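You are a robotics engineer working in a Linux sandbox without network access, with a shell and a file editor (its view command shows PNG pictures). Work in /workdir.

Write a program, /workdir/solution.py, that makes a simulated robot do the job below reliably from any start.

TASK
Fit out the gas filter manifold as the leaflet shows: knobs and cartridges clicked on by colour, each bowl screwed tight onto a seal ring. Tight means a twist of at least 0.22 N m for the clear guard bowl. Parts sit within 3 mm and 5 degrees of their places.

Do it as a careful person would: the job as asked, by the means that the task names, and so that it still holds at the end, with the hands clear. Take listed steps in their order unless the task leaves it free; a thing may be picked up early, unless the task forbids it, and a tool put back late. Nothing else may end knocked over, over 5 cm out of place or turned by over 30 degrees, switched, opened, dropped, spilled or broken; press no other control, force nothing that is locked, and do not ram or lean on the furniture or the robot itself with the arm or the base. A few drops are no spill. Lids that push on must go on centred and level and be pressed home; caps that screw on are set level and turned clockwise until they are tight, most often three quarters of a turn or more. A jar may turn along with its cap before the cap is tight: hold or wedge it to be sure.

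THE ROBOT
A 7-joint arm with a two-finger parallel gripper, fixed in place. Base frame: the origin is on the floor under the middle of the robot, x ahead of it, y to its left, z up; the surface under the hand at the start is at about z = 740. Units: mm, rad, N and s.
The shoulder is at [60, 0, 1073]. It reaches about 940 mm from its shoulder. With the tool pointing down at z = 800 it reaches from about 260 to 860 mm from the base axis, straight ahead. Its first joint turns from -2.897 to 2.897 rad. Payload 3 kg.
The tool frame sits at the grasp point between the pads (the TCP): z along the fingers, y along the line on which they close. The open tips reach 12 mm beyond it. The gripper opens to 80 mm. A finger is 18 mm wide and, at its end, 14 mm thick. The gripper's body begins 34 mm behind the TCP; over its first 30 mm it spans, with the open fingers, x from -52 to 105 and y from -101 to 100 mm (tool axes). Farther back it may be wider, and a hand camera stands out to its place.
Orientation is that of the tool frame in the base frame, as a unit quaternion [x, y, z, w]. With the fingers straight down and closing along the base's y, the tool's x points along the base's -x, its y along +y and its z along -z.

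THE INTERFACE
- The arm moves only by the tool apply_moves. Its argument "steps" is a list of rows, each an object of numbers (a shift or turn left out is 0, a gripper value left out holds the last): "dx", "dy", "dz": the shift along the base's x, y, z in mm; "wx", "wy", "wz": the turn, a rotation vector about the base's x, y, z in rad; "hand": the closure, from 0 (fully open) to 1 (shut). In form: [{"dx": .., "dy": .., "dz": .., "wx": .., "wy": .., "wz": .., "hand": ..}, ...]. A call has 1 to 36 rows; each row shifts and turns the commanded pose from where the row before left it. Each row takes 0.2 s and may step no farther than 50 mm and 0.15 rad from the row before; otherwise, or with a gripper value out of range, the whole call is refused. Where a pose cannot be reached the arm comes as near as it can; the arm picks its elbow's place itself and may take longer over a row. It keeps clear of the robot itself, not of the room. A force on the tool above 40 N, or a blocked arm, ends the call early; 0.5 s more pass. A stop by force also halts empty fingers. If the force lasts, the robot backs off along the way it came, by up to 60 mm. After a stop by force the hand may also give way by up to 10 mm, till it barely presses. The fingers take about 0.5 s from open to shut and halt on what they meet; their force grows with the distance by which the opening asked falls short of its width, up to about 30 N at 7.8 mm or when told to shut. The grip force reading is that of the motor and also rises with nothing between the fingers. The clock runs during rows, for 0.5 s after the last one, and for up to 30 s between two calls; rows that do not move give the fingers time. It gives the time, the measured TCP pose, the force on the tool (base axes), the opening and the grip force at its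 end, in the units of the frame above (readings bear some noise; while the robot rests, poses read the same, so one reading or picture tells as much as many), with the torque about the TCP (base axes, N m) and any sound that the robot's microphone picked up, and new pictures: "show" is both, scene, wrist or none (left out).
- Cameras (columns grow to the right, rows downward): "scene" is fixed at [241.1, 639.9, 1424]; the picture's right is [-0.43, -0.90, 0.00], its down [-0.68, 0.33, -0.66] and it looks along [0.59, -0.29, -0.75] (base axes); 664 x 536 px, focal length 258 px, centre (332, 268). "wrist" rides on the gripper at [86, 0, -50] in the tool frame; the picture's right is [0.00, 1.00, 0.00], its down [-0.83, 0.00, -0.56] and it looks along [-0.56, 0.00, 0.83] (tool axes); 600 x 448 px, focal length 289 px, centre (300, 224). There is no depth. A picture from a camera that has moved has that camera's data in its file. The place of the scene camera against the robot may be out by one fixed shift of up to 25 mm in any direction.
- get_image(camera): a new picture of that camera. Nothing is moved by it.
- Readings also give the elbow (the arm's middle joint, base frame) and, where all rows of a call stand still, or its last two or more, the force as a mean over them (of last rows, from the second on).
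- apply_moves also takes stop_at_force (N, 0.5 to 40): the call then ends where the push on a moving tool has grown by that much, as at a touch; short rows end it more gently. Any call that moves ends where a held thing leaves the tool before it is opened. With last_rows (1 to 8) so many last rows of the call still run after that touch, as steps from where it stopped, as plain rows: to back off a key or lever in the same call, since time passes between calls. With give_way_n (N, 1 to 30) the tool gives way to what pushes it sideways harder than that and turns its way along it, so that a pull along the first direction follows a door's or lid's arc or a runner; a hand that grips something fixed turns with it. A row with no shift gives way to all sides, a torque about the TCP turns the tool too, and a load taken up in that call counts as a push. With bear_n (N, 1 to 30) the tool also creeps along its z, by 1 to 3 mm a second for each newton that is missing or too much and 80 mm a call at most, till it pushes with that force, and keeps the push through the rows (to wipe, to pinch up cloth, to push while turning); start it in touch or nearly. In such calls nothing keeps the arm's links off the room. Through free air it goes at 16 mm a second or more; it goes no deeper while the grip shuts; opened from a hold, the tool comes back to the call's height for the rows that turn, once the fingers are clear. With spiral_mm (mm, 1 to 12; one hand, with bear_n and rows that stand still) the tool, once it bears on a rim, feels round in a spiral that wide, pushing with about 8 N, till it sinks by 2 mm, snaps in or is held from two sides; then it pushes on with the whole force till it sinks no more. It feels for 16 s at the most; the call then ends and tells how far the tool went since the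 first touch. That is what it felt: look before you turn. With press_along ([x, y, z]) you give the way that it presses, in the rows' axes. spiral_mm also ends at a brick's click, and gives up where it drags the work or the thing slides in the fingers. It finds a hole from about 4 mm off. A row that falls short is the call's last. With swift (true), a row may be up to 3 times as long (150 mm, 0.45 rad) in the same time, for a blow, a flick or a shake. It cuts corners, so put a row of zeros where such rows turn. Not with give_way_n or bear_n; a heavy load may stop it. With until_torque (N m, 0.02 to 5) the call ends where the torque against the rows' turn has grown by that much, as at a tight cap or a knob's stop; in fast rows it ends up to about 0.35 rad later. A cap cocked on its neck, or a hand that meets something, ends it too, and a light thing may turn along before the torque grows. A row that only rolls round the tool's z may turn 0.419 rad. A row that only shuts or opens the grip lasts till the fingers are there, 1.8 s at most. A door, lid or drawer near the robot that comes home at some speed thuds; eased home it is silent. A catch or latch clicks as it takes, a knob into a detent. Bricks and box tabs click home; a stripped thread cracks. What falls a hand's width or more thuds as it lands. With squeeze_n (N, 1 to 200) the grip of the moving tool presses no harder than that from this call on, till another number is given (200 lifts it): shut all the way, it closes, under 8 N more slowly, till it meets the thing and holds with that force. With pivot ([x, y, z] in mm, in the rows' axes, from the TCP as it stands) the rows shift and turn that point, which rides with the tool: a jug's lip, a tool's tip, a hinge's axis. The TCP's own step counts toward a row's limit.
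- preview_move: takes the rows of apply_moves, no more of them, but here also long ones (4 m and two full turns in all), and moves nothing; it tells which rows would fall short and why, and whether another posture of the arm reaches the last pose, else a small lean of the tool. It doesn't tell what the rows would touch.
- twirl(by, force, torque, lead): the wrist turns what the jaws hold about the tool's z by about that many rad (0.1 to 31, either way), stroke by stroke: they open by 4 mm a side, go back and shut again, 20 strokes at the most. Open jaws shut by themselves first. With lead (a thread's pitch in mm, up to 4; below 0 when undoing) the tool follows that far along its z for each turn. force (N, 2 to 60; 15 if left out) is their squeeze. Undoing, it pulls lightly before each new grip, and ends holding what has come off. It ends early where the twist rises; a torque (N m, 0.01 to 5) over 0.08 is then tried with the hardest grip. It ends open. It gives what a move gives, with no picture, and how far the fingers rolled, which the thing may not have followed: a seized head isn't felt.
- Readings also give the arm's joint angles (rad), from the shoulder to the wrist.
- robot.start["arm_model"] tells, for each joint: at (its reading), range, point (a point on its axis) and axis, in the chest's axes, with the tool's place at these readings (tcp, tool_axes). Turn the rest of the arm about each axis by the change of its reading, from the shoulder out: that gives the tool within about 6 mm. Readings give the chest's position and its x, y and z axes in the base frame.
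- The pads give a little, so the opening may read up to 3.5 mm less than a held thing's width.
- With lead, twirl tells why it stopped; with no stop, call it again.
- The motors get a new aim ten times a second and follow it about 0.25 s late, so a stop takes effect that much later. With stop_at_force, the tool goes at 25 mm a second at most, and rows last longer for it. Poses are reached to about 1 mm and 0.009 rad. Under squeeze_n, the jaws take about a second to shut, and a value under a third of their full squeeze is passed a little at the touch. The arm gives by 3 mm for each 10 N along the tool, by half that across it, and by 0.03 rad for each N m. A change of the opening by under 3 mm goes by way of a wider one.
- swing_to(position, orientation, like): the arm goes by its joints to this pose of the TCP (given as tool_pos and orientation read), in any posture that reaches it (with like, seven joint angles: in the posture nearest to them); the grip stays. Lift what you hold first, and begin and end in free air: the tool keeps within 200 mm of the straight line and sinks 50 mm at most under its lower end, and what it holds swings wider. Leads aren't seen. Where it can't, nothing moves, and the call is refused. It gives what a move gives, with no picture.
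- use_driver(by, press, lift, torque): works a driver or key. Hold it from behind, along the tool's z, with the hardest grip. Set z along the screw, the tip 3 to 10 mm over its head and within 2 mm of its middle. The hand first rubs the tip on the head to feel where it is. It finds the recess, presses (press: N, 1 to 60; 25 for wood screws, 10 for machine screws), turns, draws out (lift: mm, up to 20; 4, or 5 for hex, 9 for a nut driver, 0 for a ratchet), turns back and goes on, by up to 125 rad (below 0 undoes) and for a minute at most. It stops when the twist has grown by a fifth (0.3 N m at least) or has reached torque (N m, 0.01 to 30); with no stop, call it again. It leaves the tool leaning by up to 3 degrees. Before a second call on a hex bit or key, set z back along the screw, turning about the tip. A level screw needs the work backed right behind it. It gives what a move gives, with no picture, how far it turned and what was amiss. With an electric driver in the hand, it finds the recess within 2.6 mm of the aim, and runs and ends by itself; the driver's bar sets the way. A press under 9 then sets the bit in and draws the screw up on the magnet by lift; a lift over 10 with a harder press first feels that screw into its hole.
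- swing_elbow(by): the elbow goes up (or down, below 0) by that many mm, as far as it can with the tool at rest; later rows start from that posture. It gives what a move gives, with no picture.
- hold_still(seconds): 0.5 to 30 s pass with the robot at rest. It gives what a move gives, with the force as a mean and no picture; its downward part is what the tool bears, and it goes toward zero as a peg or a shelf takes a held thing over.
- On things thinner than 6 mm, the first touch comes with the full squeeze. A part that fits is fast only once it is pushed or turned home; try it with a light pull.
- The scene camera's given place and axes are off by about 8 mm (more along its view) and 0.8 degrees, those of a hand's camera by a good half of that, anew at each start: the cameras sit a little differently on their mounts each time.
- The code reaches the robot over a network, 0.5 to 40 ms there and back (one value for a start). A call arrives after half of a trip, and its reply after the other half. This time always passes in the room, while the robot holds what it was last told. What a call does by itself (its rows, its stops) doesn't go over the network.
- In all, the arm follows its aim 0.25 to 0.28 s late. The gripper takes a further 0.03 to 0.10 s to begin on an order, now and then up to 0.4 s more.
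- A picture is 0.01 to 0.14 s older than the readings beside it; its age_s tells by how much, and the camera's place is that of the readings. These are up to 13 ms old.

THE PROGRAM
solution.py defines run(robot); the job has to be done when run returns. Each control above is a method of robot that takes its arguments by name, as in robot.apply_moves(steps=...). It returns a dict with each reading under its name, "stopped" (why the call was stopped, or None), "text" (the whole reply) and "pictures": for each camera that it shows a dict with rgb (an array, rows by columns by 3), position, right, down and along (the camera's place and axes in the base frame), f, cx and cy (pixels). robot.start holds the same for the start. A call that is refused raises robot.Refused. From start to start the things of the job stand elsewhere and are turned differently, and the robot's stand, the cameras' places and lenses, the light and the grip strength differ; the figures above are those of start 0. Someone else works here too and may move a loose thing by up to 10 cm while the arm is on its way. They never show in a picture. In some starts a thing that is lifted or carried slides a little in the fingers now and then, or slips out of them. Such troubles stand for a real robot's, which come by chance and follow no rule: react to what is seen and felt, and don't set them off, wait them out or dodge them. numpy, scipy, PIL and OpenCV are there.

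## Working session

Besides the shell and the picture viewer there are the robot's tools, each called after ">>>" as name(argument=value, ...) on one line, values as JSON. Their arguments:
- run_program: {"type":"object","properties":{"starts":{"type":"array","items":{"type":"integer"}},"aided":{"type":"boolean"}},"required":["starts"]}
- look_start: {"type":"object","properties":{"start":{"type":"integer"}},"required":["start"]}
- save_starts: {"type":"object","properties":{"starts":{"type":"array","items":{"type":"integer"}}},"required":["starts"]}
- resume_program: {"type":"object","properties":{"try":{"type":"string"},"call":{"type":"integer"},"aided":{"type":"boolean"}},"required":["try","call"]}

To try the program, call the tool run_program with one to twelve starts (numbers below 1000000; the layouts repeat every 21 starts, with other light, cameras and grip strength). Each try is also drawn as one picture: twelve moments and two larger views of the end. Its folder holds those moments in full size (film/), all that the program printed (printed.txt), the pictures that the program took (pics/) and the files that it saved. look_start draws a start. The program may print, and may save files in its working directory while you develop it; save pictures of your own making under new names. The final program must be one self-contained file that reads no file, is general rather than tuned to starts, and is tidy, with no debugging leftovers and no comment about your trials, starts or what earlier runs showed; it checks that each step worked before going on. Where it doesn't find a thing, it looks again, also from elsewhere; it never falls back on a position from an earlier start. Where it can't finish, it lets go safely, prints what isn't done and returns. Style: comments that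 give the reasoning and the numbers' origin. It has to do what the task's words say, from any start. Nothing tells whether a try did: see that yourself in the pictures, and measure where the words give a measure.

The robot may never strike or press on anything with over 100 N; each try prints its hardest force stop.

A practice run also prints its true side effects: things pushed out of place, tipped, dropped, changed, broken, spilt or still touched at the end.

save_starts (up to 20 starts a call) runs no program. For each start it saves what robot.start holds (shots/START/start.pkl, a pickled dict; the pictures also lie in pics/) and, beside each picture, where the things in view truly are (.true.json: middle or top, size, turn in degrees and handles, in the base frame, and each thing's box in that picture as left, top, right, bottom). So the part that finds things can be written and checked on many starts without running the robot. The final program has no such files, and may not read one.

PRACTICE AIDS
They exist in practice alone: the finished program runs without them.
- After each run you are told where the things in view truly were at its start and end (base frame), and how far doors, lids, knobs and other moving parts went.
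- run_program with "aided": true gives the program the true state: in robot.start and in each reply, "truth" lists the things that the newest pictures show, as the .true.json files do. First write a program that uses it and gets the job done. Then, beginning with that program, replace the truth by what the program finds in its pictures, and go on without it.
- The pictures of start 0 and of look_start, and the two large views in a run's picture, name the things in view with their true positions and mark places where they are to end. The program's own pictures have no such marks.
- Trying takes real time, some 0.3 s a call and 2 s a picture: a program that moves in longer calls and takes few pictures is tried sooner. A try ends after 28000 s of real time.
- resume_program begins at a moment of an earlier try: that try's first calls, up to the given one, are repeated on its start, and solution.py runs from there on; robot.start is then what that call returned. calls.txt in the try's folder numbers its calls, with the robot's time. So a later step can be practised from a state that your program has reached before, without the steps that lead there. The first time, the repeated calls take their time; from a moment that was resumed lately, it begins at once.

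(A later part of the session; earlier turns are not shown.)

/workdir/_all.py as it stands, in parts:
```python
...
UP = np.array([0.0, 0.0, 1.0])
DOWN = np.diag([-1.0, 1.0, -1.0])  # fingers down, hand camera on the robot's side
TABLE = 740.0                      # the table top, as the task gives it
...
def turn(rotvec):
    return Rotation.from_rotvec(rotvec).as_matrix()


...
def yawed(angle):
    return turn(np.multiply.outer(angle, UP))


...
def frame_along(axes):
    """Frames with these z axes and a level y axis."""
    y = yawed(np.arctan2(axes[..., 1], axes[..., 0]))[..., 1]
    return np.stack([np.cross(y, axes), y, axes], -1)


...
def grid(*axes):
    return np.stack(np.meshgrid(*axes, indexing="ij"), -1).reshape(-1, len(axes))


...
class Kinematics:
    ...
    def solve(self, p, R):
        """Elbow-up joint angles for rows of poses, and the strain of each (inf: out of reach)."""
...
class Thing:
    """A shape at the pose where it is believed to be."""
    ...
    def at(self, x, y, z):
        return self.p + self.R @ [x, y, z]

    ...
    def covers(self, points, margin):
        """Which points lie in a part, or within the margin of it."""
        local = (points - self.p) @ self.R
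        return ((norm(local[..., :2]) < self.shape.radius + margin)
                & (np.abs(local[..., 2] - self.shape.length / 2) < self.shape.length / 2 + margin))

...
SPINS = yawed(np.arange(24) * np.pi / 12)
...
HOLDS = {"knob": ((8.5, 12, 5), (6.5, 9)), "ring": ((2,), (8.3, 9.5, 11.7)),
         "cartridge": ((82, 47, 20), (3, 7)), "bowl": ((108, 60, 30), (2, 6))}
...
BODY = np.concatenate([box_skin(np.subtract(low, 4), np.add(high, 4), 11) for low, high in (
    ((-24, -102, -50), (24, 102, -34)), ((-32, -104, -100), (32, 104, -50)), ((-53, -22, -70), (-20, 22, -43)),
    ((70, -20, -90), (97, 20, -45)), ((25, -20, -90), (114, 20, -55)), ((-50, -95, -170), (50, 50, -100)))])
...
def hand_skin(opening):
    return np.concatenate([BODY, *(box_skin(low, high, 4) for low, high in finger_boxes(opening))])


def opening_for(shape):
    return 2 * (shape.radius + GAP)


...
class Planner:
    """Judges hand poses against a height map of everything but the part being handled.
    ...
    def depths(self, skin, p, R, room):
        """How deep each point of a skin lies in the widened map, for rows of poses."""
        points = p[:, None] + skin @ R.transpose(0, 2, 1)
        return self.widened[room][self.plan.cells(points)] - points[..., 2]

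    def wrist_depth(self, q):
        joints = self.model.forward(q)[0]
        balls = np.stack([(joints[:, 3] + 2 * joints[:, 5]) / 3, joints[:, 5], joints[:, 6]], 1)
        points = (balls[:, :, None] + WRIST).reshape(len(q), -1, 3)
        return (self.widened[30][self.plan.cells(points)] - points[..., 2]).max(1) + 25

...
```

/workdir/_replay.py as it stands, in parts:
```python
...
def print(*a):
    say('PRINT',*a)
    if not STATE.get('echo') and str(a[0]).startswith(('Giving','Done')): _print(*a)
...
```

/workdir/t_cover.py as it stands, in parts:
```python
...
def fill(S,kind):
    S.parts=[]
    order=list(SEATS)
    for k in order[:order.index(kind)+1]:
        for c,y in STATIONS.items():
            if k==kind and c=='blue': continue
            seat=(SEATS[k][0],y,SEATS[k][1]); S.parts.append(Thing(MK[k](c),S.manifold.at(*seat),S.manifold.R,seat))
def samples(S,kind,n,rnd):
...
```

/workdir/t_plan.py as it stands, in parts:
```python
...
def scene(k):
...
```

>>> run_program(starts=[138,139,140,141,142,143,144,145,146,147,148,149])

```text
start 138: the program ran to its end; ended at 1146 s after 496 calls; force stops 0; side effects: none; picture: runs/026_start138/film.png
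truly, at the start (base frame, mm): black seal ring middle [-8.0, 761.0, 760.0], turned -45.0 degrees; black seal ring middle [44.0, 709.0, 760.0], turned -45.0 degrees; black seal ring middle [96.0, 656.0, 760.0], turned -45.0 degrees; blue valve knob middle [498.0, 302.0, 758.0], turned -97.0 degrees; blue oil cartridge middle [560.0, 339.0, 797.0], turned 22.0 degrees; clear guard bowl middle [95.0, 827.0, 809.0], turned 88.0 degrees; orange valve knob middle [433.0, 316.0, 758.0], turned -37.0 degrees; orange water cartridge middle [683.0, 246.0, 787.0], turned 129.0 degrees; clear guard bowl middle [188.0, 839.0, 762.0], turned -43.0 degrees; green valve knob middle [593.0, 234.0, 758.0], turned 35.0 degrees; green oxygen cartridge middle [461.0, 365.0, 797.0], turned -51.0 degrees; clear guard bowl middle [224.0, 740.0, 799.0], turned 120.0 degrees; filter manifold middle [318.0, 544.0, 764.0], turned -45.0 degrees; bowl board middle [71.0, 735.0, 751.0], turned -45.0 degrees
truly, at the end (base frame, mm): blue valve knob middle [231.0, 581.0, 781.0], turned -37.0 degrees; blue oil cartridge middle [275.0, 625.0, 826.0], turned 67.0 degrees; clear guard bowl middle [336.0, 561.0, 829.0], turned 82.0 degrees; orange valve knob middle [293.0, 519.0, 781.0], turned 68.0 degrees; orange water cartridge middle [337.0, 562.0, 826.0], turned 174.0 degrees; clear guard bowl middle [274.0, 624.0, 829.0], turned 98.0 degrees; green valve knob middle [355.0, 456.0, 781.0], turned 124.0 degrees; green oxygen cartridge middle [398.0, 499.0, 826.0], turned -37.0 degrees; clear guard bowl middle [398.0, 499.0, 829.0], turned 113.0 degrees; filter manifold middle [318.0, 544.0, 764.0], turned -45.0 degrees; gas filter leaflet middle [667.0, 612.0, 873.0], turned -55.0 degrees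; cartridge board middle [515.0, 302.0, 749.0], turned -37.0 degrees; bowl board middle [71.0, 735.0, 751.0], turned -45.0 degrees
truly, parts that move: white sample mailer front wall turns from 90 (shut) to 0 (open) degrees: 0 at the start, 0 to 0 on the way, 0 at the end
Done: all knobs, rings, cartridges and bowls are fitted.

start 139: the program ran to its end; ended at 535 s after 288 calls; force stops 0; side effects: none; picture: runs/026_start139/film.png
truly, at the start (base frame, mm): black seal ring middle [483.0, 586.0, 760.0], turned -98.0 degrees; black seal ring middle [473.0, 512.0, 760.0], turned -98.0 degrees; blue valve knob middle [483.0, -23.0, 758.0], turned 111.0 degrees; blue oil cartridge middle [586.0, -23.0, 797.0], turned 134.0 degrees; clear guard bowl middle [533.0, 718.0, 799.0], turned -167.0 degrees; orange valve knob middle [391.0, 36.0, 748.0], turned 98.0 degrees; orange water cartridge middle [608.0, -216.0, 753.0], turned -176.0 degrees; clear guard bowl middle [626.0, 558.0, 799.0], turned 107.0 degrees; green valve knob middle [530.0, -169.0, 753.0], turned 173.0 degrees; green oxygen cartridge middle [534.0, 55.0, 797.0], turned 77.0 degrees; clear guard bowl middle [541.0, 513.0, 809.0], turned 12.0 degrees; filter manifold middle [560.0, 260.0, 764.0], turned -90.0 degrees; cartridge board middle [522.0, -48.0, 749.0], turned -87.0 degrees
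truly, at the end (base frame, mm): black seal ring middle [578.0, 264.0, 776.0], turned 2.0 degrees; black seal ring middle [585.0, 173.0, 768.0], turned 81.0 degrees; blue valve knob middle [523.0, 348.0, 781.0], turned 126.0 degrees; blue oil cartridge middle [586.0, -23.0, 797.0], turned 134.0 degrees; clear guard bowl middle [533.0, 718.0, 799.0], turned -167.0 degrees; orange valve knob middle [524.0, 260.0, 781.0], turned 98.0 degrees; orange water cartridge middle [608.0, -216.0, 753.0], turned -176.0 degrees; clear guard bowl middle [626.0, 558.0, 799.0], turned 107.0 degrees; green valve knob middle [524.0, 172.0, 781.0], turned 137.0 degrees; green oxygen cartridge middle [534.0, 55.0, 797.0], turned 77.0 degrees; clear guard bowl middle [541.0, 513.0, 809.0], turned 12.0 degrees; filter manifold middle [560.0, 260.0, 764.0], turned -90.0 degrees; cartridge board middle [522.0, -48.0, 749.0], turned -87.0 degrees; bowl board middle [520.0, 581.0, 751.0], turned -98.0 degrees; gas filter leaflet middle [941.0, 39.0, 873.0], turned -80.0 degrees; teal t-shirt middle [958.0, 441.0, 794.0]
Giving up: the tries at the rings are used up.

start 140: the program ran to its end; ended at 1102 s after 479 calls; force stops 0; side effects: none; picture: runs/026_start140/film.png
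truly, at the start (base frame, mm): black seal ring middle [68.0, 666.0, 760.0], turned -44.0 degrees; black seal ring middle [121.0, 614.0, 760.0], turned -44.0 degrees; black seal ring middle [174.0, 562.0, 760.0], turned -44.0 degrees; blue valve knob middle [567.0, 195.0, 758.0], turned 107.0 degrees; blue oil cartridge middle [648.0, 311.0, 787.0], turned -13.0 degrees; clear guard bowl middle [158.0, 820.0, 799.0], turned 9.0 degrees; orange valve knob middle [478.0, 171.0, 748.0], turned -26.0 degrees; orange water cartridge middle [700.0, 174.0, 797.0], turned -60.0 degrees; clear guard bowl middle [230.0, 720.0, 799.0], turned -67.0 degrees; green valve knob middle [569.0, 107.0, 758.0], turned -155.0 degrees; green oxygen cartridge middle [535.0, 279.0, 797.0], turned -86.0 degrees; clear guard bowl middle [228.0, 609.0, 809.0], turned -172.0 degrees; cartridge board middle [584.0, 204.0, 749.0], turned -47.0 degrees; filter manifold middle [389.0, 474.0, 764.0], turned -45.0 degrees
truly, at the end (base frame, mm): blue valve knob middle [301.0, 511.0, 781.0], turned -134.0 degrees; blue oil cartridge middle [345.0, 554.0, 826.0], turned 17.0 degrees; clear guard bowl middle [345.0, 554.0, 829.0], turned -2.0 degrees; orange valve knob middle [363.0, 448.0, 781.0], turned -12.0 degrees; orange water cartridge middle [407.0, 491.0, 826.0], turned -16.0 degrees; clear guard bowl middle [407.0, 491.0, 829.0], turned -83.0 degrees; green valve knob middle [425.0, 386.0, 781.0], turned -95.0 degrees; green oxygen cartridge middle [469.0, 429.0, 826.0], turned -72.0 degrees; clear guard bowl middle [469.0, 429.0, 829.0], turned 147.0 degrees; filter manifold middle [389.0, 474.0, 764.0], turned -45.0 degrees; cartridge board middle [584.0, 204.0, 749.0], turned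 -47.0 degrees; bowl board middle [147.0, 641.0, 751.0], turned -44.0 degrees; gas filter leaflet middle [801.0, 598.0, 873.0], turned -38.0 degrees
Done: all knobs, rings, cartridges and bowls are fitted.

start 141: the program ran to its end; ended at 1336 s after 603 calls; force stops 0; side effects: none; picture: runs/026_start141/film.png
truly, at the start (base frame, mm): black seal ring middle [75.0, 715.0, 760.0], turned -44.0 degrees; black seal ring middle [128.0, 663.0, 760.0], turned -44.0 degrees; black seal ring middle [180.0, 611.0, 760.0], turned -44.0 degrees; blue valve knob middle [548.0, 194.0, 754.0], turned -27.0 degrees; blue oil cartridge middle [660.0, 273.0, 797.0], turned -128.0 degrees; clear guard bowl middle [153.0, 857.0, 799.0], turned 162.0 degrees; orange valve knob middle [493.0, 221.0, 752.0], turned -37.0 degrees; orange water cartridge middle [760.0, 183.0, 787.0], turned 64.0 degrees; clear guard bowl middle [265.0, 806.0, 761.0], turned 129.0 degrees; green valve knob middle [663.0, 161.0, 758.0], turned 59.0 degrees; green oxygen cartridge middle [543.0, 335.0, 797.0], turned 46.0 degrees; clear guard bowl middle [254.0, 642.0, 809.0], turned 121.0 degrees; filter manifold middle [424.0, 509.0, 764.0], turned -45.0 degrees; bowl board middle [154.0, 690.0, 751.0], turned -44.0 degrees
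truly, at the end (base frame, mm): blue valve knob middle [339.0, 548.0, 781.0], turned 18.0 degrees; blue oil cartridge middle [383.0, 591.0, 826.0], turned -99.0 degrees; clear guard bowl middle [444.0, 527.0, 829.0], turned -118.0 degrees; orange valve knob middle [400.0, 485.0, 781.0], turned 105.0 degrees; orange water cartridge middle [444.0, 527.0, 826.0], turned 108.0 degrees; clear guard bowl middle [383.0, 591.0, 829.0], turned -24.0 degrees; green valve knob middle [461.0, 422.0, 781.0], turned 103.0 degrees; green oxygen cartridge middle [505.0, 464.0, 826.0], turned 59.0 degrees; clear guard bowl middle [505.0, 464.0, 829.0], turned 81.0 degrees; filter manifold middle [426.0, 510.0, 764.0], turned -46.0 degrees; cartridge board middle [615.0, 262.0, 749.0], turned -45.0 degrees; gas filter leaflet middle [789.0, 541.0, 873.0], turned -37.0 degrees; bowl board middle [154.0, 690.0, 751.0], turned -44.0 degrees
Done: all knobs, rings, cartridges and bowls are fitted.

start 142: the program ran to its end; ended at 1009 s after 443 calls; force stops 0; side effects: none; picture: runs/026_start142/film.png
truly, at the start (base frame, mm): black seal ring middle [508.0, 598.0, 760.0], turned -84.0 degrees; black seal ring middle [516.0, 524.0, 760.0], turned -84.0 degrees; black seal ring middle [524.0, 451.0, 760.0], turned -84.0 degrees; blue valve knob middle [549.0, -56.0, 758.0], turned 78.0 degrees; blue oil cartridge middle [708.0, -90.0, 787.0], turned 52.0 degrees; clear guard bowl middle [716.0, 557.0, 799.0], turned -157.0 degrees; orange valve knob middle [483.0, -2.0, 758.0], turned 131.0 degrees; orange water cartridge middle [688.0, -214.0, 787.0], turned -36.0 degrees; clear guard bowl middle [686.0, 490.0, 799.0], turned -172.0 degrees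; green valve knob middle [520.0, -199.0, 758.0], turned 65.0 degrees; green oxygen cartridge middle [701.0, 5.0, 787.0], turned -103.0 degrees; clear guard bowl middle [607.0, 459.0, 809.0], turned -84.0 degrees; bowl board middle [553.0, 528.0, 751.0], turned -84.0 degrees
truly, at the end (base frame, mm): blue valve knob middle [576.0, 298.0, 781.0], turned 77.0 degrees; blue oil cartridge middle [638.0, 297.0, 826.0], turned 96.0 degrees; clear guard bowl middle [637.0, 297.0, 829.0], turned 131.0 degrees; orange valve knob middle [575.0, 210.0, 781.0], turned 131.0 degrees; orange water cartridge middle [636.0, 209.0, 826.0], turned -7.0 degrees; clear guard bowl middle [636.0, 209.0, 829.0], turned 168.0 degrees; green valve knob middle [573.0, 122.0, 781.0], turned 109.0 degrees; green oxygen cartridge middle [635.0, 121.0, 826.0], turned -88.0 degrees; clear guard bowl middle [634.0, 121.0, 829.0], turned -144.0 degrees; filter manifold middle [611.0, 209.0, 764.0], turned -91.0 degrees; cartridge board middle [544.0, -103.0, 749.0], turned -84.0 degrees; gas filter leaflet middle [991.0, -12.0, 873.0], turned -86.0 degrees; bowl board middle [553.0, 528.0, 751.0], turned -84.0 degrees
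Done: all knobs, rings, cartridges and bowls are fitted.

start 143: the program ran to its end; ended at 1294 s after 576 calls; force stops 0; side effects: none; picture: runs/026_start143/film.png
truly, at the start (base frame, mm): black seal ring middle [60.0, 691.0, 760.0], turned -43.0 degrees; black seal ring middle [113.0, 640.0, 760.0], turned -43.0 degrees; black seal ring middle [167.0, 590.0, 760.0], turned -43.0 degrees; blue valve knob middle [489.0, 157.0, 748.0], turned -34.0 degrees; blue oil cartridge middle [675.0, 258.0, 797.0], turned 169.0 degrees; clear guard bowl middle [66.0, 784.0, 799.0], turned -77.0 degrees; orange valve knob middle [448.0, 211.0, 748.0], turned 127.0 degrees; orange water cartridge middle [685.0, 187.0, 797.0], turned -154.0 degrees; clear guard bowl middle [214.0, 826.0, 761.0], turned 140.0 degrees; green valve knob middle [661.0, 81.0, 748.0], turned -70.0 degrees; green oxygen cartridge middle [578.0, 286.0, 797.0], turned 143.0 degrees; clear guard bowl middle [259.0, 744.0, 799.0], turned 56.0 degrees; filter manifold middle [389.0, 474.0, 764.0], turned -45.0 degrees; bowl board middle [139.0, 668.0, 751.0], turned -43.0 degrees
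truly, at the end (base frame, mm): blue valve knob middle [301.0, 510.0, 781.0], turned -5.0 degrees; blue oil cartridge middle [345.0, 553.0, 826.0], turned -162.0 degrees; clear guard bowl middle [406.0, 490.0, 829.0], turned -108.0 degrees; orange valve knob middle [363.0, 447.0, 781.0], turned 141.0 degrees; orange water cartridge middle [407.0, 490.0, 826.0], turned -109.0 degrees; clear guard bowl middle [345.0, 553.0, 829.0], turned -94.0 degrees; green valve knob middle [425.0, 385.0, 781.0], turned 35.0 degrees; green oxygen cartridge middle [469.0, 428.0, 826.0], turned 157.0 degrees; clear guard bowl middle [468.0, 427.0, 829.0], turned 14.0 degrees; filter manifold middle [389.0, 472.0, 764.0], turned -45.0 degrees; cartridge board middle [590.0, 229.0, 749.0], turned -44.0 degrees; gas filter leaflet middle [770.0, 541.0, 873.0], turned -44.0 degrees; bowl board middle [140.0, 668.0, 751.0], turned -43.0 degrees
Done: all knobs, rings, cartridges and bowls are fitted.

start 144: the program ran to its end; ended at 1046 s after 442 calls; force stops 0; side effects: none; picture: runs/026_start144/film.png
truly, at the start (base frame, mm): blue valve knob middle [453.0, -41.0, 758.0], turned -80.0 degrees; blue oil cartridge middle [536.0, -27.0, 797.0], turned -80.0 degrees; clear guard bowl middle [651.0, 692.0, 799.0], turned -128.0 degrees; orange valve knob middle [439.0, 2.0, 758.0], turned 155.0 degrees; orange water cartridge middle [659.0, -72.0, 787.0], turned 144.0 degrees; clear guard bowl middle [632.0, 617.0, 799.0], turned 58.0 degrees; green valve knob middle [544.0, -190.0, 748.0], turned 106.0 degrees; green oxygen cartridge middle [659.0, -14.0, 787.0], turned -5.0 degrees; clear guard bowl middle [658.0, 489.0, 799.0], turned 94.0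 degrees; cartridge board middle [491.0, -35.0, 749.0], turned -80.0 degrees; filter manifold middle [560.0, 260.0, 764.0], turned -90.0 degrees; gas filter leaflet middle [891.0, 24.0, 873.0], turned -84.0 degrees
truly, at the end (base frame, mm): blue valve knob middle [525.0, 348.0, 781.0], turned 68.0 degrees; blue oil cartridge middle [586.0, 348.0, 826.0], turned -51.0 degrees; clear guard bowl middle [586.0, 348.0, 829.0], turned 66.0 degrees; orange valve knob middle [524.0, 260.0, 781.0], turned -131.0 degrees; orange water cartridge middle [585.0, 260.0, 826.0], turned 174.0 degrees; clear guard bowl middle [585.0, 260.0, 829.0], turned 71.0 degrees; green valve knob middle [523.0, 172.0, 781.0], turned 120.0 degrees; green oxygen cartridge middle [585.0, 172.0, 826.0], turned 53.0 degrees; clear guard bowl middle [584.0, 172.0, 829.0], turned 63.0 degrees; filter manifold middle [560.0, 260.0, 764.0], turned -90.0 degrees; cartridge board middle [491.0, -35.0, 749.0], turned -80.0 degrees; gas filter leaflet middle [891.0, 24.0, 873.0], turned -84.0 degrees; bowl board middle [520.0, 570.0, 751.0], turned -90.0 degrees
Done: all knobs, rings, cartridges and bowls are fitted.

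start 145: the program ran to its end; ended at 1351 s after 597 calls; force stops 0; side effects: none; picture: runs/026_start145/film.png
truly, at the start (base frame, mm): black seal ring middle [-13.0, 759.0, 760.0], turned -44.0 degrees; black seal ring middle [40.0, 707.0, 760.0], turned -44.0 degrees; black seal ring middle [93.0, 655.0, 760.0], turned -44.0 degrees; blue valve knob middle [482.0, 312.0, 758.0], turned 10.0 degrees; blue oil cartridge middle [597.0, 361.0, 753.0], turned 133.0 degrees; clear guard bowl middle [146.0, 844.0, 799.0], turned -172.0 degrees; orange valve knob middle [394.0, 294.0, 758.0], turned -15.0 degrees; orange water cartridge middle [667.0, 231.0, 787.0], turned 46.0 degrees; clear guard bowl middle [90.0, 745.0, 809.0], turned 139.0 degrees; green valve knob middle [480.0, 193.0, 758.0], turned 115.0 degrees; green oxygen cartridge middle [554.0, 433.0, 787.0], turned -123.0 degrees; clear guard bowl middle [250.0, 778.0, 761.0], turned -47.0 degrees; cartridge board middle [491.0, 270.0, 749.0], turned -50.0 degrees
truly, at the end (base frame, mm): blue valve knob middle [231.0, 583.0, 781.0], turned 55.0 degrees; blue oil cartridge middle [275.0, 626.0, 826.0], turned -72.0 degrees; clear guard bowl middle [336.0, 563.0, 829.0], turned -178.0 degrees; orange valve knob middle [293.0, 520.0, 781.0], turned 25.0 degrees; orange water cartridge middle [337.0, 563.0, 826.0], turned 91.0 degrees; clear guard bowl middle [398.0, 499.0, 829.0], turned 95.0 degrees; green valve knob middle [354.0, 457.0, 781.0], turned 144.0 degrees; clear guard bowl middle [275.0, 626.0, 829.0], turned 135.0 degrees; filter manifold middle [318.0, 545.0, 764.0], turned -46.0 degrees; cartridge board middle [491.0, 270.0, 749.0], turned -50.0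 degrees; gas filter leaflet middle [715.0, 670.0, 873.0], turned -42.0 degrees; bowl board middle [67.0, 734.0, 751.0], turned -44.0 degrees
Done: all knobs, rings, cartridges and bowls are fitted.

start 146: the program ran to its end; ended at 1080 s after 481 calls; force stops 0; side effects: none; picture: runs/026_start146/film.png
truly, at the start (base frame, mm): black seal ring middle [503.0, 605.0, 760.0], turned -79.0 degrees; black seal ring middle [518.0, 533.0, 760.0], turned -79.0 degrees; black seal ring middle [532.0, 460.0, 760.0], turned -79.0 degrees; blue valve knob middle [593.0, -77.0, 758.0], turned 66.0 degrees; blue oil cartridge middle [686.0, -71.0, 787.0], turned 149.0 degrees; clear guard bowl middle [708.0, 615.0, 799.0], turned -44.0 degrees; orange valve knob middle [552.0, -30.0, 758.0], turned 56.0 degrees; orange water cartridge middle [692.0, -140.0, 787.0], turned -166.0 degrees; clear guard bowl middle [588.0, 527.0, 809.0], turned 162.0 degrees; green valve knob middle [583.0, -242.0, 748.0], turned 109.0 degrees; green oxygen cartridge middle [669.0, -4.0, 787.0], turned -6.0 degrees; clear guard bowl middle [712.0, 398.0, 799.0], turned -178.0 degrees; filter manifold middle [610.0, 210.0, 764.0], turned -90.0 degrees; bowl board middle [555.0, 540.0, 751.0], turned -79.0 degrees
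truly, at the end (base frame, mm): blue valve knob middle [573.0, 298.0, 781.0], turned 100.0 degrees; blue oil cartridge middle [634.0, 299.0, 826.0], turned -151.0 degrees; clear guard bowl middle [634.0, 299.0, 829.0], turned -112.0 degrees; orange valve knob middle [574.0, 210.0, 781.0], turned 86.0 degrees; orange water cartridge middle [635.0, 211.0, 826.0], turned -136.0 degrees; clear guard bowl middle [635.0, 123.0, 829.0], turned 117.0 degrees; green valve knob middle [574.0, 122.0, 781.0], turned -161.0 degrees; green oxygen cartridge middle [635.0, 123.0, 826.0], turned 24.0 degrees; clear guard bowl middle [635.0, 211.0, 829.0], turned 166.0 degrees; filter manifold middle [610.0, 211.0, 764.0], turned -90.0 degrees; gas filter leaflet middle [867.0, -2.0, 873.0], turned -101.0 degrees; cartridge board middle [566.0, -96.0, 749.0], turned -92.0 degrees
Done: all knobs, rings, cartridges and bowls are fitted.

start 147: the program ran to its end; ended at 1283 s after 586 calls; force stops 0; side effects: none; picture: runs/026_start147/film.png
truly, at the start (base frame, mm): black seal ring middle [533.0, 642.0, 760.0], turned -89.0 degrees; black seal ring middle [535.0, 568.0, 760.0], turned -89.0 degrees; black seal ring middle [537.0, 494.0, 760.0], turned -89.0 degrees; blue valve knob middle [567.0, -37.0, 758.0], turned -105.0 degrees; blue oil cartridge middle [702.0, -105.0, 787.0], turned -155.0 degrees; clear guard bowl middle [607.0, 707.0, 799.0], turned 143.0 degrees; orange valve knob middle [532.0, 24.0, 758.0], turned -90.0 degrees; orange water cartridge middle [647.0, -175.0, 787.0], turned -163.0 degrees; clear guard bowl middle [650.0, 626.0, 809.0], turned -49.0 degrees; green valve knob middle [552.0, -199.0, 748.0], turned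 -78.0 degrees; green oxygen cartridge middle [720.0, 1.0, 753.0], turned 84.0 degrees; clear guard bowl middle [599.0, 388.0, 786.0], turned 174.0 degrees; cartridge board middle [570.0, -50.0, 749.0], turned -90.0 degrees; filter manifold middle [610.0, 260.0, 764.0], turned -90.0 degrees
truly, at the end (base frame, mm): blue valve knob middle [576.0, 347.0, 781.0], turned -61.0 degrees; blue oil cartridge middle [637.0, 347.0, 826.0], turned -112.0 degrees; clear guard bowl middle [636.0, 259.0, 829.0], turned 45.0 degrees; orange valve knob middle [575.0, 259.0, 781.0], turned -61.0 degrees; orange water cartridge middle [637.0, 259.0, 826.0], turned -119.0 degrees; clear guard bowl middle [636.0, 171.0, 829.0], turned -36.0 degrees; green valve knob middle [575.0, 171.0, 781.0], turned -138.0 degrees; green oxygen cartridge middle [636.0, 171.0, 826.0], turned -151.0 degrees; clear guard bowl middle [637.0, 347.0, 829.0], turned -65.0 degrees; filter manifold middle [611.0, 259.0, 764.0], turned -91.0 degrees; gas filter leaflet middle [885.0, 63.0, 873.0], turned -100.0 degrees; cartridge board middle [570.0, -50.0, 749.0], turned -90.0 degrees; bowl board middle [573.0, 569.0, 751.0], turned -89.0 degrees
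Done: all knobs, rings, cartridges and bowls are fitted.

start 148: the program ran to its end; ended at 1428 s after 666 calls; force stops 0; side effects: none; picture: runs/026_start148/film.png
truly, at the start (base frame, mm): black seal ring middle [470.0, 592.0, 760.0], turned -93.0 degrees; black seal ring middle [465.0, 518.0, 760.0], turned -93.0 degrees; black seal ring middle [461.0, 445.0, 760.0], turned -93.0 degrees; blue valve knob middle [482.0, -100.0, 758.0], turned -90.0 degrees; blue oil cartridge middle [528.0, -75.0, 797.0], turned 35.0 degrees; clear guard bowl middle [545.0, 571.0, 809.0], turned 23.0 degrees; orange valve knob middle [478.0, 4.0, 758.0], turned 25.0 degrees; orange water cartridge middle [528.0, -246.0, 787.0], turned 114.0 degrees; clear guard bowl middle [635.0, 466.0, 799.0], turned 5.0 degrees; green valve knob middle [440.0, -156.0, 758.0], turned -173.0 degrees; green oxygen cartridge middle [665.0, -58.0, 787.0], turned -44.0 degrees; clear guard bowl middle [545.0, 440.0, 809.0], turned -93.0 degrees; filter manifold middle [560.0, 210.0, 764.0], turned -90.0 degrees; cartridge board middle [520.0, -100.0, 749.0], turned -90.0 degrees
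truly, at the end (base frame, mm): blue valve knob middle [526.0, 299.0, 781.0], turned -31.0 degrees; blue oil cartridge middle [586.0, 297.0, 826.0], turned 79.0 degrees; clear guard bowl middle [587.0, 298.0, 829.0], turned 21.0 degrees; orange valve knob middle [525.0, 211.0, 781.0], turned 69.0 degrees; orange water cartridge middle [586.0, 210.0, 826.0], turned -140.0 degrees; clear guard bowl middle [586.0, 210.0, 829.0], turned -19.0 degrees; green valve knob middle [524.0, 123.0, 781.0], turned -159.0 degrees; green oxygen cartridge middle [585.0, 122.0, 826.0], turned -29.0 degrees; clear guard bowl middle [585.0, 122.0, 829.0], turned 163.0 degrees; filter manifold middle [561.0, 210.0, 764.0], turned -91.0 degrees; cartridge board middle [520.0, -100.0, 749.0], turned -90.0 degrees; gas filter leaflet middle [910.0, 15.0, 873.0], turned -79.0 degrees; bowl board middle [503.0, 516.0, 751.0], turned -93.0 degrees
Done: all knobs, rings, cartridges and bowls are fitted.

start 149: the program ran to its end; ended at 1088 s after 476 calls; force stops 0; side effects: none; picture: runs/026_start149/film.png
truly, at the start (base frame, mm): black seal ring middle [482.0, 544.0, 760.0], turned -90.0 degrees; black seal ring middle [482.0, 470.0, 760.0], turned -90.0 degrees; black seal ring middle [482.0, 396.0, 760.0], turned -90.0 degrees; blue valve knob middle [441.0, -143.0, 758.0], turned 92.0 degrees; blue oil cartridge middle [644.0, -194.0, 787.0], turned -87.0 degrees; clear guard bowl middle [631.0, 533.0, 799.0], turned 157.0 degrees; orange valve knob middle [433.0, -88.0, 758.0], turned -143.0 degrees; orange water cartridge middle [635.0, -240.0, 787.0], turned -116.0 degrees; clear guard bowl middle [655.0, 434.0, 799.0], turned -24.0 degrees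; green valve knob middle [504.0, -320.0, 748.0], turned 167.0 degrees; green oxygen cartridge middle [641.0, -85.0, 787.0], turned -102.0 degrees; clear guard bowl middle [566.0, 396.0, 809.0], turned -90.0 degrees; bowl board middle [520.0, 470.0, 751.0], turned -90.0 degrees
truly, at the end (base frame, mm): blue valve knob middle [524.0, 248.0, 781.0], turned 149.0 degrees; blue oil cartridge middle [585.0, 248.0, 826.0], turned 17.0 degrees; clear guard bowl middle [585.0, 248.0, 829.0], turned 165.0 degrees; orange valve knob middle [523.0, 160.0, 781.0], turned -84.0 degrees; orange water cartridge middle [584.0, 160.0, 826.0], turned -72.0 degrees; clear guard bowl middle [584.0, 160.0, 829.0], turned -10.0 degrees; green valve knob middle [522.0, 72.0, 781.0], turned -149.0 degrees; green oxygen cartridge middle [583.0, 72.0, 826.0], turned -73.0 degrees; clear guard bowl middle [583.0, 72.0, 829.0], turned -128.0 degrees; filter manifold middle [559.0, 160.0, 764.0], turned -91.0 degrees; cartridge board middle [465.0, -141.0, 749.0], turned -98.0 degrees; gas filter leaflet middle [855.0, -77.0, 873.0], turned -88.0 degrees; bowl board middle [520.0, 470.0, 751.0], turned -90.0 degrees
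Done: all knobs, rings, cartridges and bowls are fitted.
```

```bash
cd /workdir && grep -h PRINT runs/026_start1*/notes.txt | grep -v Done | cut -c14-150 | sort | uniq -c | sort -rn | head -20; grep -n "" runs/026_start139/notes.txt | sed -n '/SEATED green knob/,$p' | cut -c1-200 | awk 'NR<150'
```

```text
     19  PRINT Trying again: there is no place to put the ring.
      3  PRINT Trying again: the ring is not in the fingers.
      2  PRINT Trying again: the ring has gone askew in the fingers.
      2  PRINT Trying again: the orange knob was not where it had been.
      2  PRINT Trying again: the hand touched something on its way down.
      2  PRINT Trying again: the arm was stopped on its way (stopped in row 9: the held thing left the tool; the commanded pose is now the measur
      1  PRINT Trying again: the ring was not where it had been.
      1  PRINT Trying again: the ring did not go onto its seat.
      1  PRINT Trying again: the orange cartridge is not in the fingers.
      1  PRINT Trying again: the bowl has gone askew in the fingers.
      1  PRINT Trying again: the arm was stopped on its way (stopped in row 4: the held thing left the tool; the commanded pose is now the measur
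      1  PRINT Trying again: the arm was stopped on its way (stopped in row 17: the held thing left the tool; the commanded pose is now the measu
      1  PRINT Not done: the ring at the orange station.
      1  PRINT Not done: the ring at the blue station.
      1  PRINT Not done: the cartridge at the orange station.
      1  PRINT Not done: the cartridge at the green station.
      1  PRINT Not done: the cartridge at the blue station.
      1  PRINT Not done: the bowl at the orange station.
      1  PRINT Not done: the bowl at the green station.
      1  PRINT Not done: the bowl at the blue station.
75:[ 156    304] SEATED green knob
76:[ 169    320]   manifold moved [-0.2, 0.1, 0.0] share [96.0, 96.0]
77:[ 169    320] INSPECT knob 4 True [0.39, 0.63, 0.36]
78:[ 169    320] INSPECT knob 4 True [0.46, 0.65, 0.38]
79:[ 169    320] INSPECT knob 4 True [0.47, 0.67, 0.39]
80:[ 169    320] PICK ring [-87.0, 252.0, 20.0] slant 15 [0.5, 0.0, 13.6] R656 out0.2 sd-0.2 roll-0.9
81:[ 173    327]   like ring 0.89
82:[ 175    332]   like ring 0.78
83:[ 178    339]  gripped w 41.60 grip [0.4, -0.0, 13.9]
84:[ 178    339] GOAL seat [25.0, -88.0, 28.0] 0
85:[ 183    352] swing
86:[ 185    354]   held ring w 41.50 slide 0.00
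87:[ 185    354]   manifold moved [-0.2, 0.3, 0.0] share [89.0, 89.0]
88:[ 187    357]   held ring w 41.50 slide 0.00
89:[ 187    357]   manifold moved [0.1, -0.1, 0.0] share [85.0, 85.0]
90:[ 193    363]   insert miss [0.5, -0.6, 0.3]
91:[ 197    373] stop apply_moves stopped in row 6: the force on the tool changed by as much as was aske [0.1, 0.2, 0.9] z 780.30
92:[ 197    373]   above 0.80 tips -0.09
93:[ 200    377] SEATED ring
94:[ 200    377] PICK ring [-78.0, 325.0, 20.0] slant -15 [-0.5, 0.0, 13.6] R725 out-0.2 sd-0.1 roll0.4
95:[ 205    385]   like ring 0.92
96:[ 207    390]   like ring 0.93
97:[ 210    397]  gripped w 41.60 grip [-1.0, -0.0, 13.9]
98:[ 210    397] GOAL seat [25.0, 0.0, 28.0] 0
99:[ 213    403] heard thud
100:[ 213    403] stop apply_moves stopped in row 9: the held thing left the tool; the commanded pose is  [0.0, -0.4, 0.2] z 861.20
101:[ 213    403] PRINT Trying again: the arm was stopped on its way (stopped in row 9: the held thing left the tool; the commanded pose is now the measured one).
102:[ 214    404] HUNT [-124.0, 244.0, 109.0] ['ring']
103:[ 227    419]   like ring 0.87
104:[ 227    419]   like bowl 0.68
105:[ 227    419]   like ring 0.82
106:[ 227    419]  found ring [-95.0, 292.0, 12.0] True missing 0
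107:[ 227    419] PRINT Trying again: the ring is not in the fingers.
108:[ 231    430] swing
109:[ 242    443]   manifold moved [0.1, -0.3, 0.0] share [98.0, 98.0]
110:[ 242    443] INSPECT knob 4 True [0.39, 0.63, 0.38]
111:[ 242    443] INSPECT knob 4 True [0.45, 0.65, 0.4]
112:[ 242    443] INSPECT knob 4 True [0.45, 0.67, 0.4]
113:[ 242    443] INSPECT ring 4 True []
114:[ 242    443] PICK ring [-67.0, 399.0, 20.0] slant 15 [0.5, 0.0, 13.6] R785 out0.3 sd-0.1 roll-0.2
115:[ 246    449]   like ring 0.87
116:[ 249    455]   like ring 0.84
117:[ 254    463]  gripped w 41.50 grip [0.3, -0.0, 13.7]
118:[ 254    463] GOAL seat [25.0, 0.0, 28.0] 0
119:[ 260    478] swing
120:[ 262    480]   held ring w 41.00 slide 0.00
121:[ 262    480]   manifold moved [-0.2, -0.2, 0.0] share [89.0, 88.0]
122:[ 264    482]   held ring w 41.00 slide 0.00
123:[ 264    482]   manifold moved [0.1, 0.1, 0.0] share [83.0, 83.0]
124:[ 268    487]   insert miss [0.1, -0.2, -0.3]
125:[ 272    497] stop apply_moves stopped in row 6: the force on the tool changed by as much as was aske [2.7, -0.2, 2.2] z 786.50
126:[ 272    497]   above 7.21 tips 5.82
127:[ 276    507] stop apply_moves stopped in row 4: the force on the tool changed by as much as was aske [-0.4, 2.4, 2.5] z 786.70
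128:[ 276    507]   above 7.40 tips 6.05
129:[ 280    518] stop apply_moves stopped in row 5: the force on the tool changed by as much as was aske [2.8, 1.2, 0.9] z 786.70
130:[ 280    518]   above 7.40 tips 6.23
131:[ 281    519] PRINT Trying again: the ring did not go onto its seat.
132:[ 281    519] GOAL seat [25.0, 0.0, 28.0] 0
133:[ 285    524]   held ring w 40.50 slide 1.16 ASKEW [-2.3, 2.3, 1.2] 23
134:[ 285    524] PRINT Trying again: the ring has gone askew in the fingers.
135:[ 285    524] PRINT Trying again: there is no place to put the ring.
136:[ 285    524] PRINT Trying again: there is no place to put the ring.
137:[ 285    524] PRINT Trying again: there is no place to put the ring.
138:[ 285    524] PRINT Trying again: there is no place to put the ring.
139:[ 285    524] PRINT Trying again: there is no place to put the ring.
140:[ 285    524] PRINT Trying again: there is no place to put the ring.
141:[ 285    524] PRINT Trying again: there is no place to put the ring.
142:[ 285    524] PRINT Trying again: there is no place to put the ring.
143:[ 285    524] PRINT Trying again: there is no place to put the ring.
144:[ 285    524] PRINT Trying again: there is no place to put the ring.
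145:[ 285    524] PRINT Trying again: there is no place to put the ring.
146:[ 285    524] PRINT Trying again: there is no place to put the ring.
147:[ 285    524] PRINT Trying again: there is no place to put the ring.
148:[ 285    524] PRINT Trying again: there is no place to put the ring.
149:[ 285    524] PRINT Trying again: there is no place to put the ring.
150:[ 285    524] PRINT Trying again: there is no place to put the ring.
151:[ 285    524] PRINT Trying again: there is no place to put the ring.
152:[ 285    524] PRINT Trying again: there is no place to put the ring.
153:[ 285    524] PRINT Trying again: there is no place to put the ring.
154:[ 285    524] PRINT Giving up: the tries at the rings are used up.
155:[ 286    532] stop apply_moves stopped in row 14: the force on the tool changed by as much as was ask [0.5, 0.5, 0.2] z 790.40
156:[ 287    533] PRINT Not done: the ring at the orange station.
157:[ 287    533] PRINT Not done: the ring at the blue station.
158:[ 287    533] PRINT Not done: the cartridge at the green station.
159:[ 287    533] PRINT Not done: the cartridge at the orange station.
160:[ 287    533] PRINT Not done: the cartridge at the blue station.
161:[ 287    533] PRINT Not done: the bowl at the green station.
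162:[ 287    533] PRINT Not done: the bowl at the orange station.
163:[ 287    533] PRINT Not done: the bowl at the blue station.
164:[ 288    535] END real 1007.23
```

View /workdir/runs/026_start139/film.png

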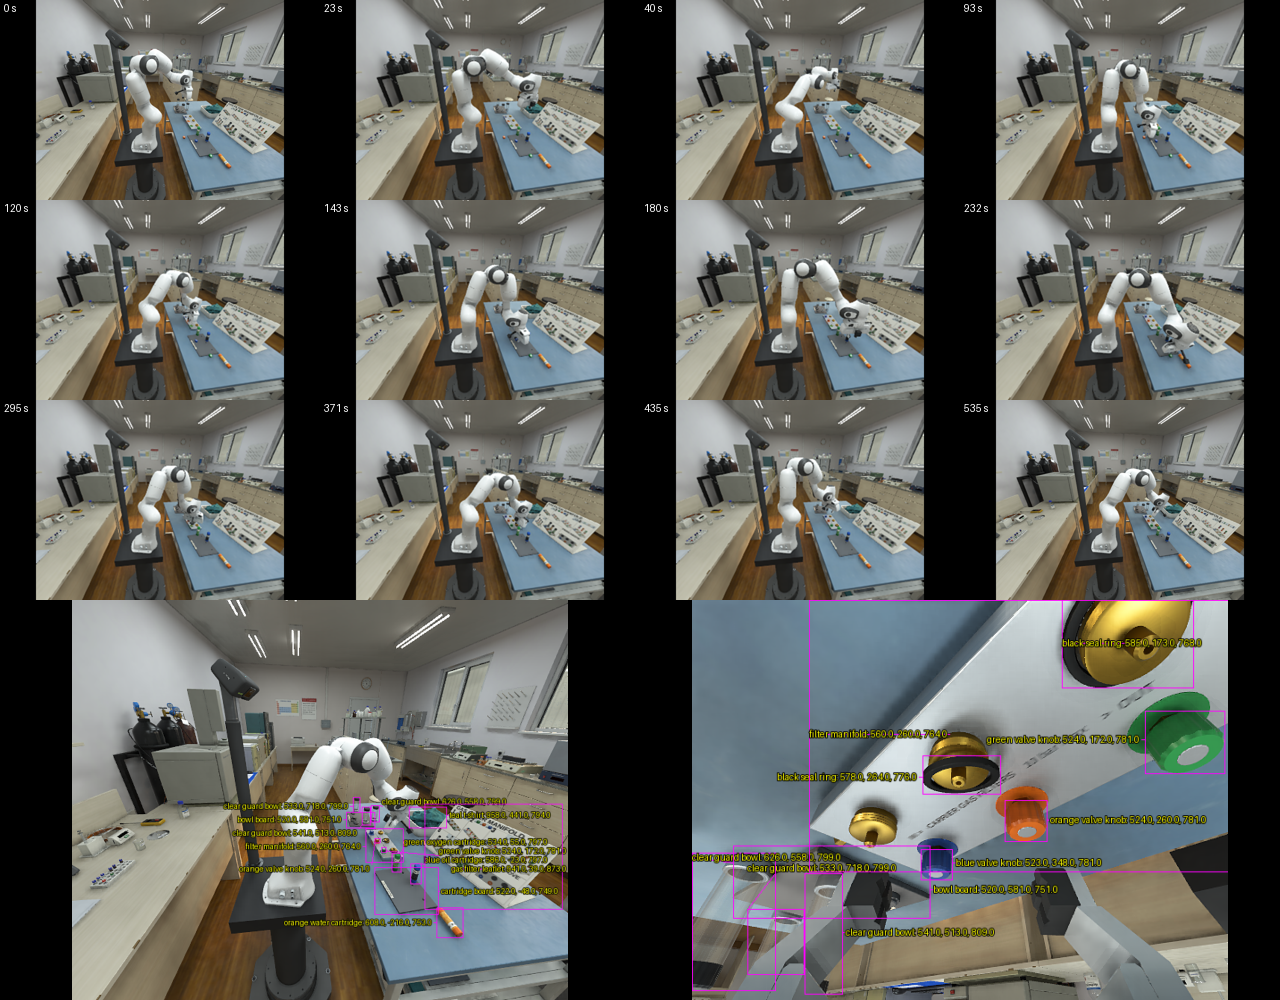

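```bash
cd /workdir
cat > t_relax.py <<'EOF'
# dev: which looser rule makes ungrippable lying parts grippable?
from t_cover import *
def feasible(P,q,heights,depths,spins,yaws,side,wrist,hover,lean=1.0):
    shape=q.shape; G=[]
    for slant,height,depth in grid(np.radians([*range(-165,181,15),-52.5,52.5]),heights,depths):
        R=turn([0,slant,0])@DOWN; g=Thing(shape,depth*UP-height*R[:,2],R)
        if not g.covers(BODY,0).any(): G.append((g,height))
    tp=[];tR=[]
    F=frame_along(q.axis)
    for g,h in G:
        R=F@spins@g.R.T; p=q.p-R@g.p; c=q.at(0,0,h)
        for y in yaws:
            Y=yawed(y); tR.append(Y@R); tp.append(c+(p-c)@Y.T)
    tp,tR=np.concatenate(tp),np.concatenate(tR)
    k=(tR[:,2,2]<-np.cos(lean))&(abs(tR[:,2,1])<side); tp,tR=tp[k],tR[k]
    skin=hand_skin(opening_for(shape)+(6 if len(yaws)>1 else 0))
    free=np.concatenate([P.depths(skin,tp[i:i+400],tR[i:i+400],2).max(1)<-0.8 for i in range(0,len(tp),400)])
    if not free.any(): return 'blocked'
    tp,tR=tp[free],tR[free]; qq,s=P.model.solve(tp,tR); ok=np.isfinite(s)
    if not ok.any(): return 'reach'
    ok&=np.isfinite(P.model.solve(tp+hover*UP,tR)[1])
    if not ok.any(): return 'hover'
    ok&=P.wrist_depth(qq)<wrist
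    return 'ok' if ok.any() else 'wrist'
kind=sys.argv[1]; from collections import Counter; C={}
for k in (0,2,4,7,9,12,15,18):
    S,K=scene(k); fill(S,kind); rnd=np.random.default_rng(k); H0=S.heaps.copy()
    for q in samples(S,kind,40,rnd):
        S.heaps=H0; P=Planner(S,K,q); hs,ds=HOLDS[kind]
        base=dict(heights=hs,depths=ds,spins=SPINS,yaws=[0],side=.27,wrist=0,hover=110)
        r=feasible(P,q,**base)
        if r=='ok': continue
        C.setdefault('base',Counter())[r]+=1
        L=q.shape.length; more=dict(heights=(*hs,8,L*.7),depths=(*ds,9.5)); fine=dict(spins=yawed(np.arange(48)*np.pi/24),side=.52)
        for name,o in (('holds',more),('spins',{**fine,'depths':(*ds,9.5)}),('yaws',dict(yaws=[0,-.35,.35])),('wrist',dict(wrist=35)),('holds+spins+wrist',{**more,**fine,'wrist':35}),('all',{**more,**fine,'wrist':35,'yaws':[0,-.35,.35]})):
            C.setdefault(name,Counter())[feasible(P,q,**{**base,**o})]+=1
        S.heaps=TABLE+(H0>TABLE)*np.minimum(40+2*S.into_heap,275); P=Planner(S,K,q)
        C.setdefault('low heaps',Counter())[feasible(P,q,**base)]+=1
        C.setdefault('low heaps+hsw',Counter())[feasible(P,q,**{**base,**more,**fine,'wrist':35})]+=1
for n,c in C.items(): print(kind,n,dict(c))
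EOF
(timeout 560 python3 t_relax.py bowl > /tmp/c1.txt 2>&1 &  timeout 560 python3 t_relax.py cartridge > /tmp/c2.txt 2>&1; wait); cat /tmp/c1.txt /tmp/c2.txt
```

```text
bowl base {'blocked': 49, 'wrist': 8, 'reach': 15}
bowl holds {'blocked': 38, 'wrist': 9, 'ok': 14, 'reach': 11}
bowl spins {'blocked': 34, 'ok': 26, 'wrist': 5, 'reach': 7}
bowl yaws {'blocked': 35, 'reach': 15, 'ok': 17, 'wrist': 5}
bowl wrist {'blocked': 49, 'ok': 6, 'wrist': 2, 'reach': 15}
bowl holds+spins+wrist {'blocked': 30, 'wrist': 1, 'ok': 35, 'reach': 6}
bowl all {'blocked': 22, 'wrist': 2, 'ok': 38, 'reach': 10}
bowl low heaps {'wrist': 9, 'reach': 13, 'blocked': 29, 'ok': 21}
bowl low heaps+hsw {'ok': 55, 'wrist': 1, 'blocked': 10, 'reach': 6}
cartridge base {'blocked': 64, 'reach': 18, 'wrist': 2}
cartridge holds {'blocked': 48, 'reach': 17, 'ok': 18, 'wrist': 1}
cartridge spins {'blocked': 45, 'reach': 16, 'ok': 22, 'wrist': 1}
cartridge yaws {'ok': 21, 'blocked': 44, 'reach': 15, 'wrist': 4}
cartridge wrist {'blocked': 64, 'reach': 18, 'ok': 2}
cartridge holds+spins+wrist {'blocked': 42, 'reach': 15, 'ok': 27}
cartridge all {'ok': 40, 'blocked': 32, 'reach': 11, 'wrist': 1}
cartridge low heaps {'ok': 13, 'blocked': 47, 'reach': 21, 'wrist': 3}
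cartridge low heaps+hsw {'ok': 40, 'blocked': 29, 'reach': 15}
```

```bash
cd /workdir && sed -n '/^def search_hold/,$p' src/5_find.py; for s in 138 140 141 142 143 144 145 146 147 148 149; do echo "== $s"; grep -h -B3 PRINT runs/026_start$s/notes.txt | grep -v "INSPECT\|Done\|^--\|manifold moved" | cut -c1-130; done | head -70
```

```text
def search_hold(grip, arm, view):
    """Updates a held part's pose in the tool frame from one picture. Returns whether it has gone askew.

    Mostly it just slides down between the pads. A picture tells that to about 2 mm; less counts as 0.
    A swing or a shift to the side has to show plainly, since glare and things behind it mimic those.
    """
    shape, pads = grip.shape, np.array([0, 1, 0])
    down = unit(-arm.R[2] * (1 - pads))
    height = np.clip((5 * UP - grip.p) @ grip.axis, 0, shape.length)  # where the pads have it
    lever = max(height, shape.length - height, 25)
    sway = min(30, 0.7 * lever)
    # In mm: down, across, and the swing of its far end.
    moves = np.r_[grid(span(-4, 24, 0.5), [0], [0]), grid(span(-4, 20, 1.5), span(-8, 8, 2), span(-sway, sway, 1.5))]
    R = turn(np.outer(moves[:, 2] / lever, pads)) @ grip.R
    p = grip.at(0, 0, height) + moves[:, :2] @ [down, np.cross(pads, down)] - height * R[:, :, 2]
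    spine = p[:, None] + span(0, shape.length, 4)[:, None] * R[:, None, :, 2]
    between_pads = ((np.abs(spine[..., 0]) < 11) & (spine[..., 2] < 13)).any(1)
    score = likeness(shape, arm.p + p @ arm.R.T, arm.R @ R, [view], 1.5) * between_pads
    score -= 0.004 * norm(moves)  # of two equal fits, the nearer is the likelier
    aside = np.abs(moves[:, 1:]).max(1)
    askew = score.max() > max(0.58, score[aside < 2.1].max() + 0.12)
    best = np.argmax(score - (aside > 0) * (not askew))
    if askew or score[best] > max(0.35, score[(aside == 0) & (norm(moves) < 1.6)].max() + 0.05):
        grip.p, grip.R = p[best], R[best]
    return askew


def search_manifold(view, random):
    """The manifold in one picture, from any of its coloured discs, with its likeness."""
    shape, plan = manifold(), Plan(view.eye, 700, 4)
    yaws, found = yawed(np.arange(0, 2 * np.pi, 0.04)), [(0, None)]
    for colour, y in STATIONS.items():
        for seed in seeds([view], colour, plan, np.array([TABLE + DECK]), 36, TABLE)[:4]:
            # The height stays free, since the camera's place is not yet known well.
            value, p, R = climb(lambda p, R, reach: likeness(shape, p, R, [view], reach),
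                                seed - yaws @ [STEM_ROW, y, DECK], yaws, UP * DECK, [3, 3, 4, 0, 0, 0.02], random)
            found.append((value, Thing(shape, p, R)))
    return max(found, key=lambda pair: pair[0])


== 138
== 140
[ 223    407]  gripped w 41.90 grip [0.2, 0.0, 9.8]
[ 223    407] GOAL seat [25.0, 88.0, 28.0] 0
[ 226    411] stop apply_moves stopped in row 4: the held thing left the tool; the commanded pose is  [1.6, -0.6, 0.3] z 785.10
[ 226    411] PRINT Trying again: the arm was stopped on its way (stopped in row 4: the held thing left the tool; the commanded po
[ 243    431]   like bowl 0.78
[ 243    431]   like ring 0.86
[ 243    431]  found ring [-90.0, 215.0, 20.0] True missing 0
[ 243    431] PRINT Trying again: the ring is not in the fingers.
== 141
[ 121    208]   like ring 0.78
[ 121    208]   like orange knob 1.00
[ 121    208]  found orange knob [-153.0, 91.0, 8.0] True missing 0
[ 121    208] PRINT Trying again: the orange knob was not where it had been.
== 142
== 143
[ 212    367]  gripped w 41.70 grip [0.6, 0.0, 12.8]
[ 212    367] GOAL seat [25.0, 88.0, 28.0] 0
[ 214    372] stop apply_moves stopped in row 9: the held thing left the tool; the commanded pose is  [1.0, -0.2, 1.6] z 786.50
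[ 214    372] PRINT Trying again: the arm was stopped on its way (stopped in row 9: the held thing left the tool; the commanded po
[ 228    390]   like bowl 0.66
[ 228    390]   like ring 0.72
[ 228    390]  found ring [-86.0, 352.0, 12.0] True missing 0
[ 228    390] PRINT Trying again: the ring is not in the fingers.
[ 254    432]  gripped w 40.70 grip [0.1, 0.0, 13.6]
[ 254    432] GOAL seat [25.0, 88.0, 28.0] 0
[ 258    440]   held ring w 40.70 slide 1.08 ASKEW [0.7, 2.5, 1.1] 17
[ 258    440] PRINT Trying again: the ring has gone askew in the fingers.
== 144
== 145
[  62    111]   like blue knob 1.00
[  62    111]   like orange knob 1.00
[  62    111]  found orange knob [-89.0, -276.0, 18.0] True missing 0
[  62    111] PRINT Trying again: the orange knob was not where it had been.
== 146
== 147
== 148
[ 284    489]  gripped w 24.60 grip [-0.3, -0.0, 84.4]
[ 284    489] GOAL seat [25.0, 0.0, 85.0] 0
[ 286    495] stop apply_moves stopped in row 17: the held thing left the tool; the commanded pose is [0.0, 0.2, 0.3] z 858.60
[ 286    495] PRINT Trying again: the arm was stopped on its way (stopped in row 17: the held thing left the tool; the commanded p
[ 300    511]   like green cartridge 0.76
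[ 300    511]   like orange cartridge 0.93
[ 300    511]  found orange cartridge [6.0, -285.0, 23.0] False missing 0
[ 300    511] PRINT Trying again: the orange cartridge is not in the fingers.
[ 499    956]   held bowl w 39.30 slide 0.00
[ 502    965]   held bowl w 39.30 slide -15.50
[ 502    965]  found orange cartridge [25.0, 0.0, 85.0] True missing 0
[ 502    965] PRINT Trying again: the hand touched something on its way down.
[ 517    996]   held bowl w 39.30 slide 0.00
[ 520   1004]   held bowl w 39.30 slide 0.00
[ 520   1004]  found orange cartridge [25.0, -0.0, 85.0] True missing 0
[ 520   1004] PRINT Trying again: the hand touched something on its way down.
[ 601   1225]  gripped w 39.40 grip [-0.3, 0.0, 109.7]
[ 601   1225] GOAL seat [25.0, 88.0, 89.0] 0
[ 604   1234]   held bowl w 39.40 slide -13.72 ASKEW [12.0, 11.7, -13.7] 16
[ 604   1234] PRINT Trying again: the bowl has gone askew in the fingers.
== 149
[ 234    406]   like bowl 0.53
[ 234    406]   like ring 1.00
[ 234    406]  found ring [-187.0, 16.0, 2.0] True missing 0
[ 234    406] PRINT Trying again: the ring was not where it had been.
```

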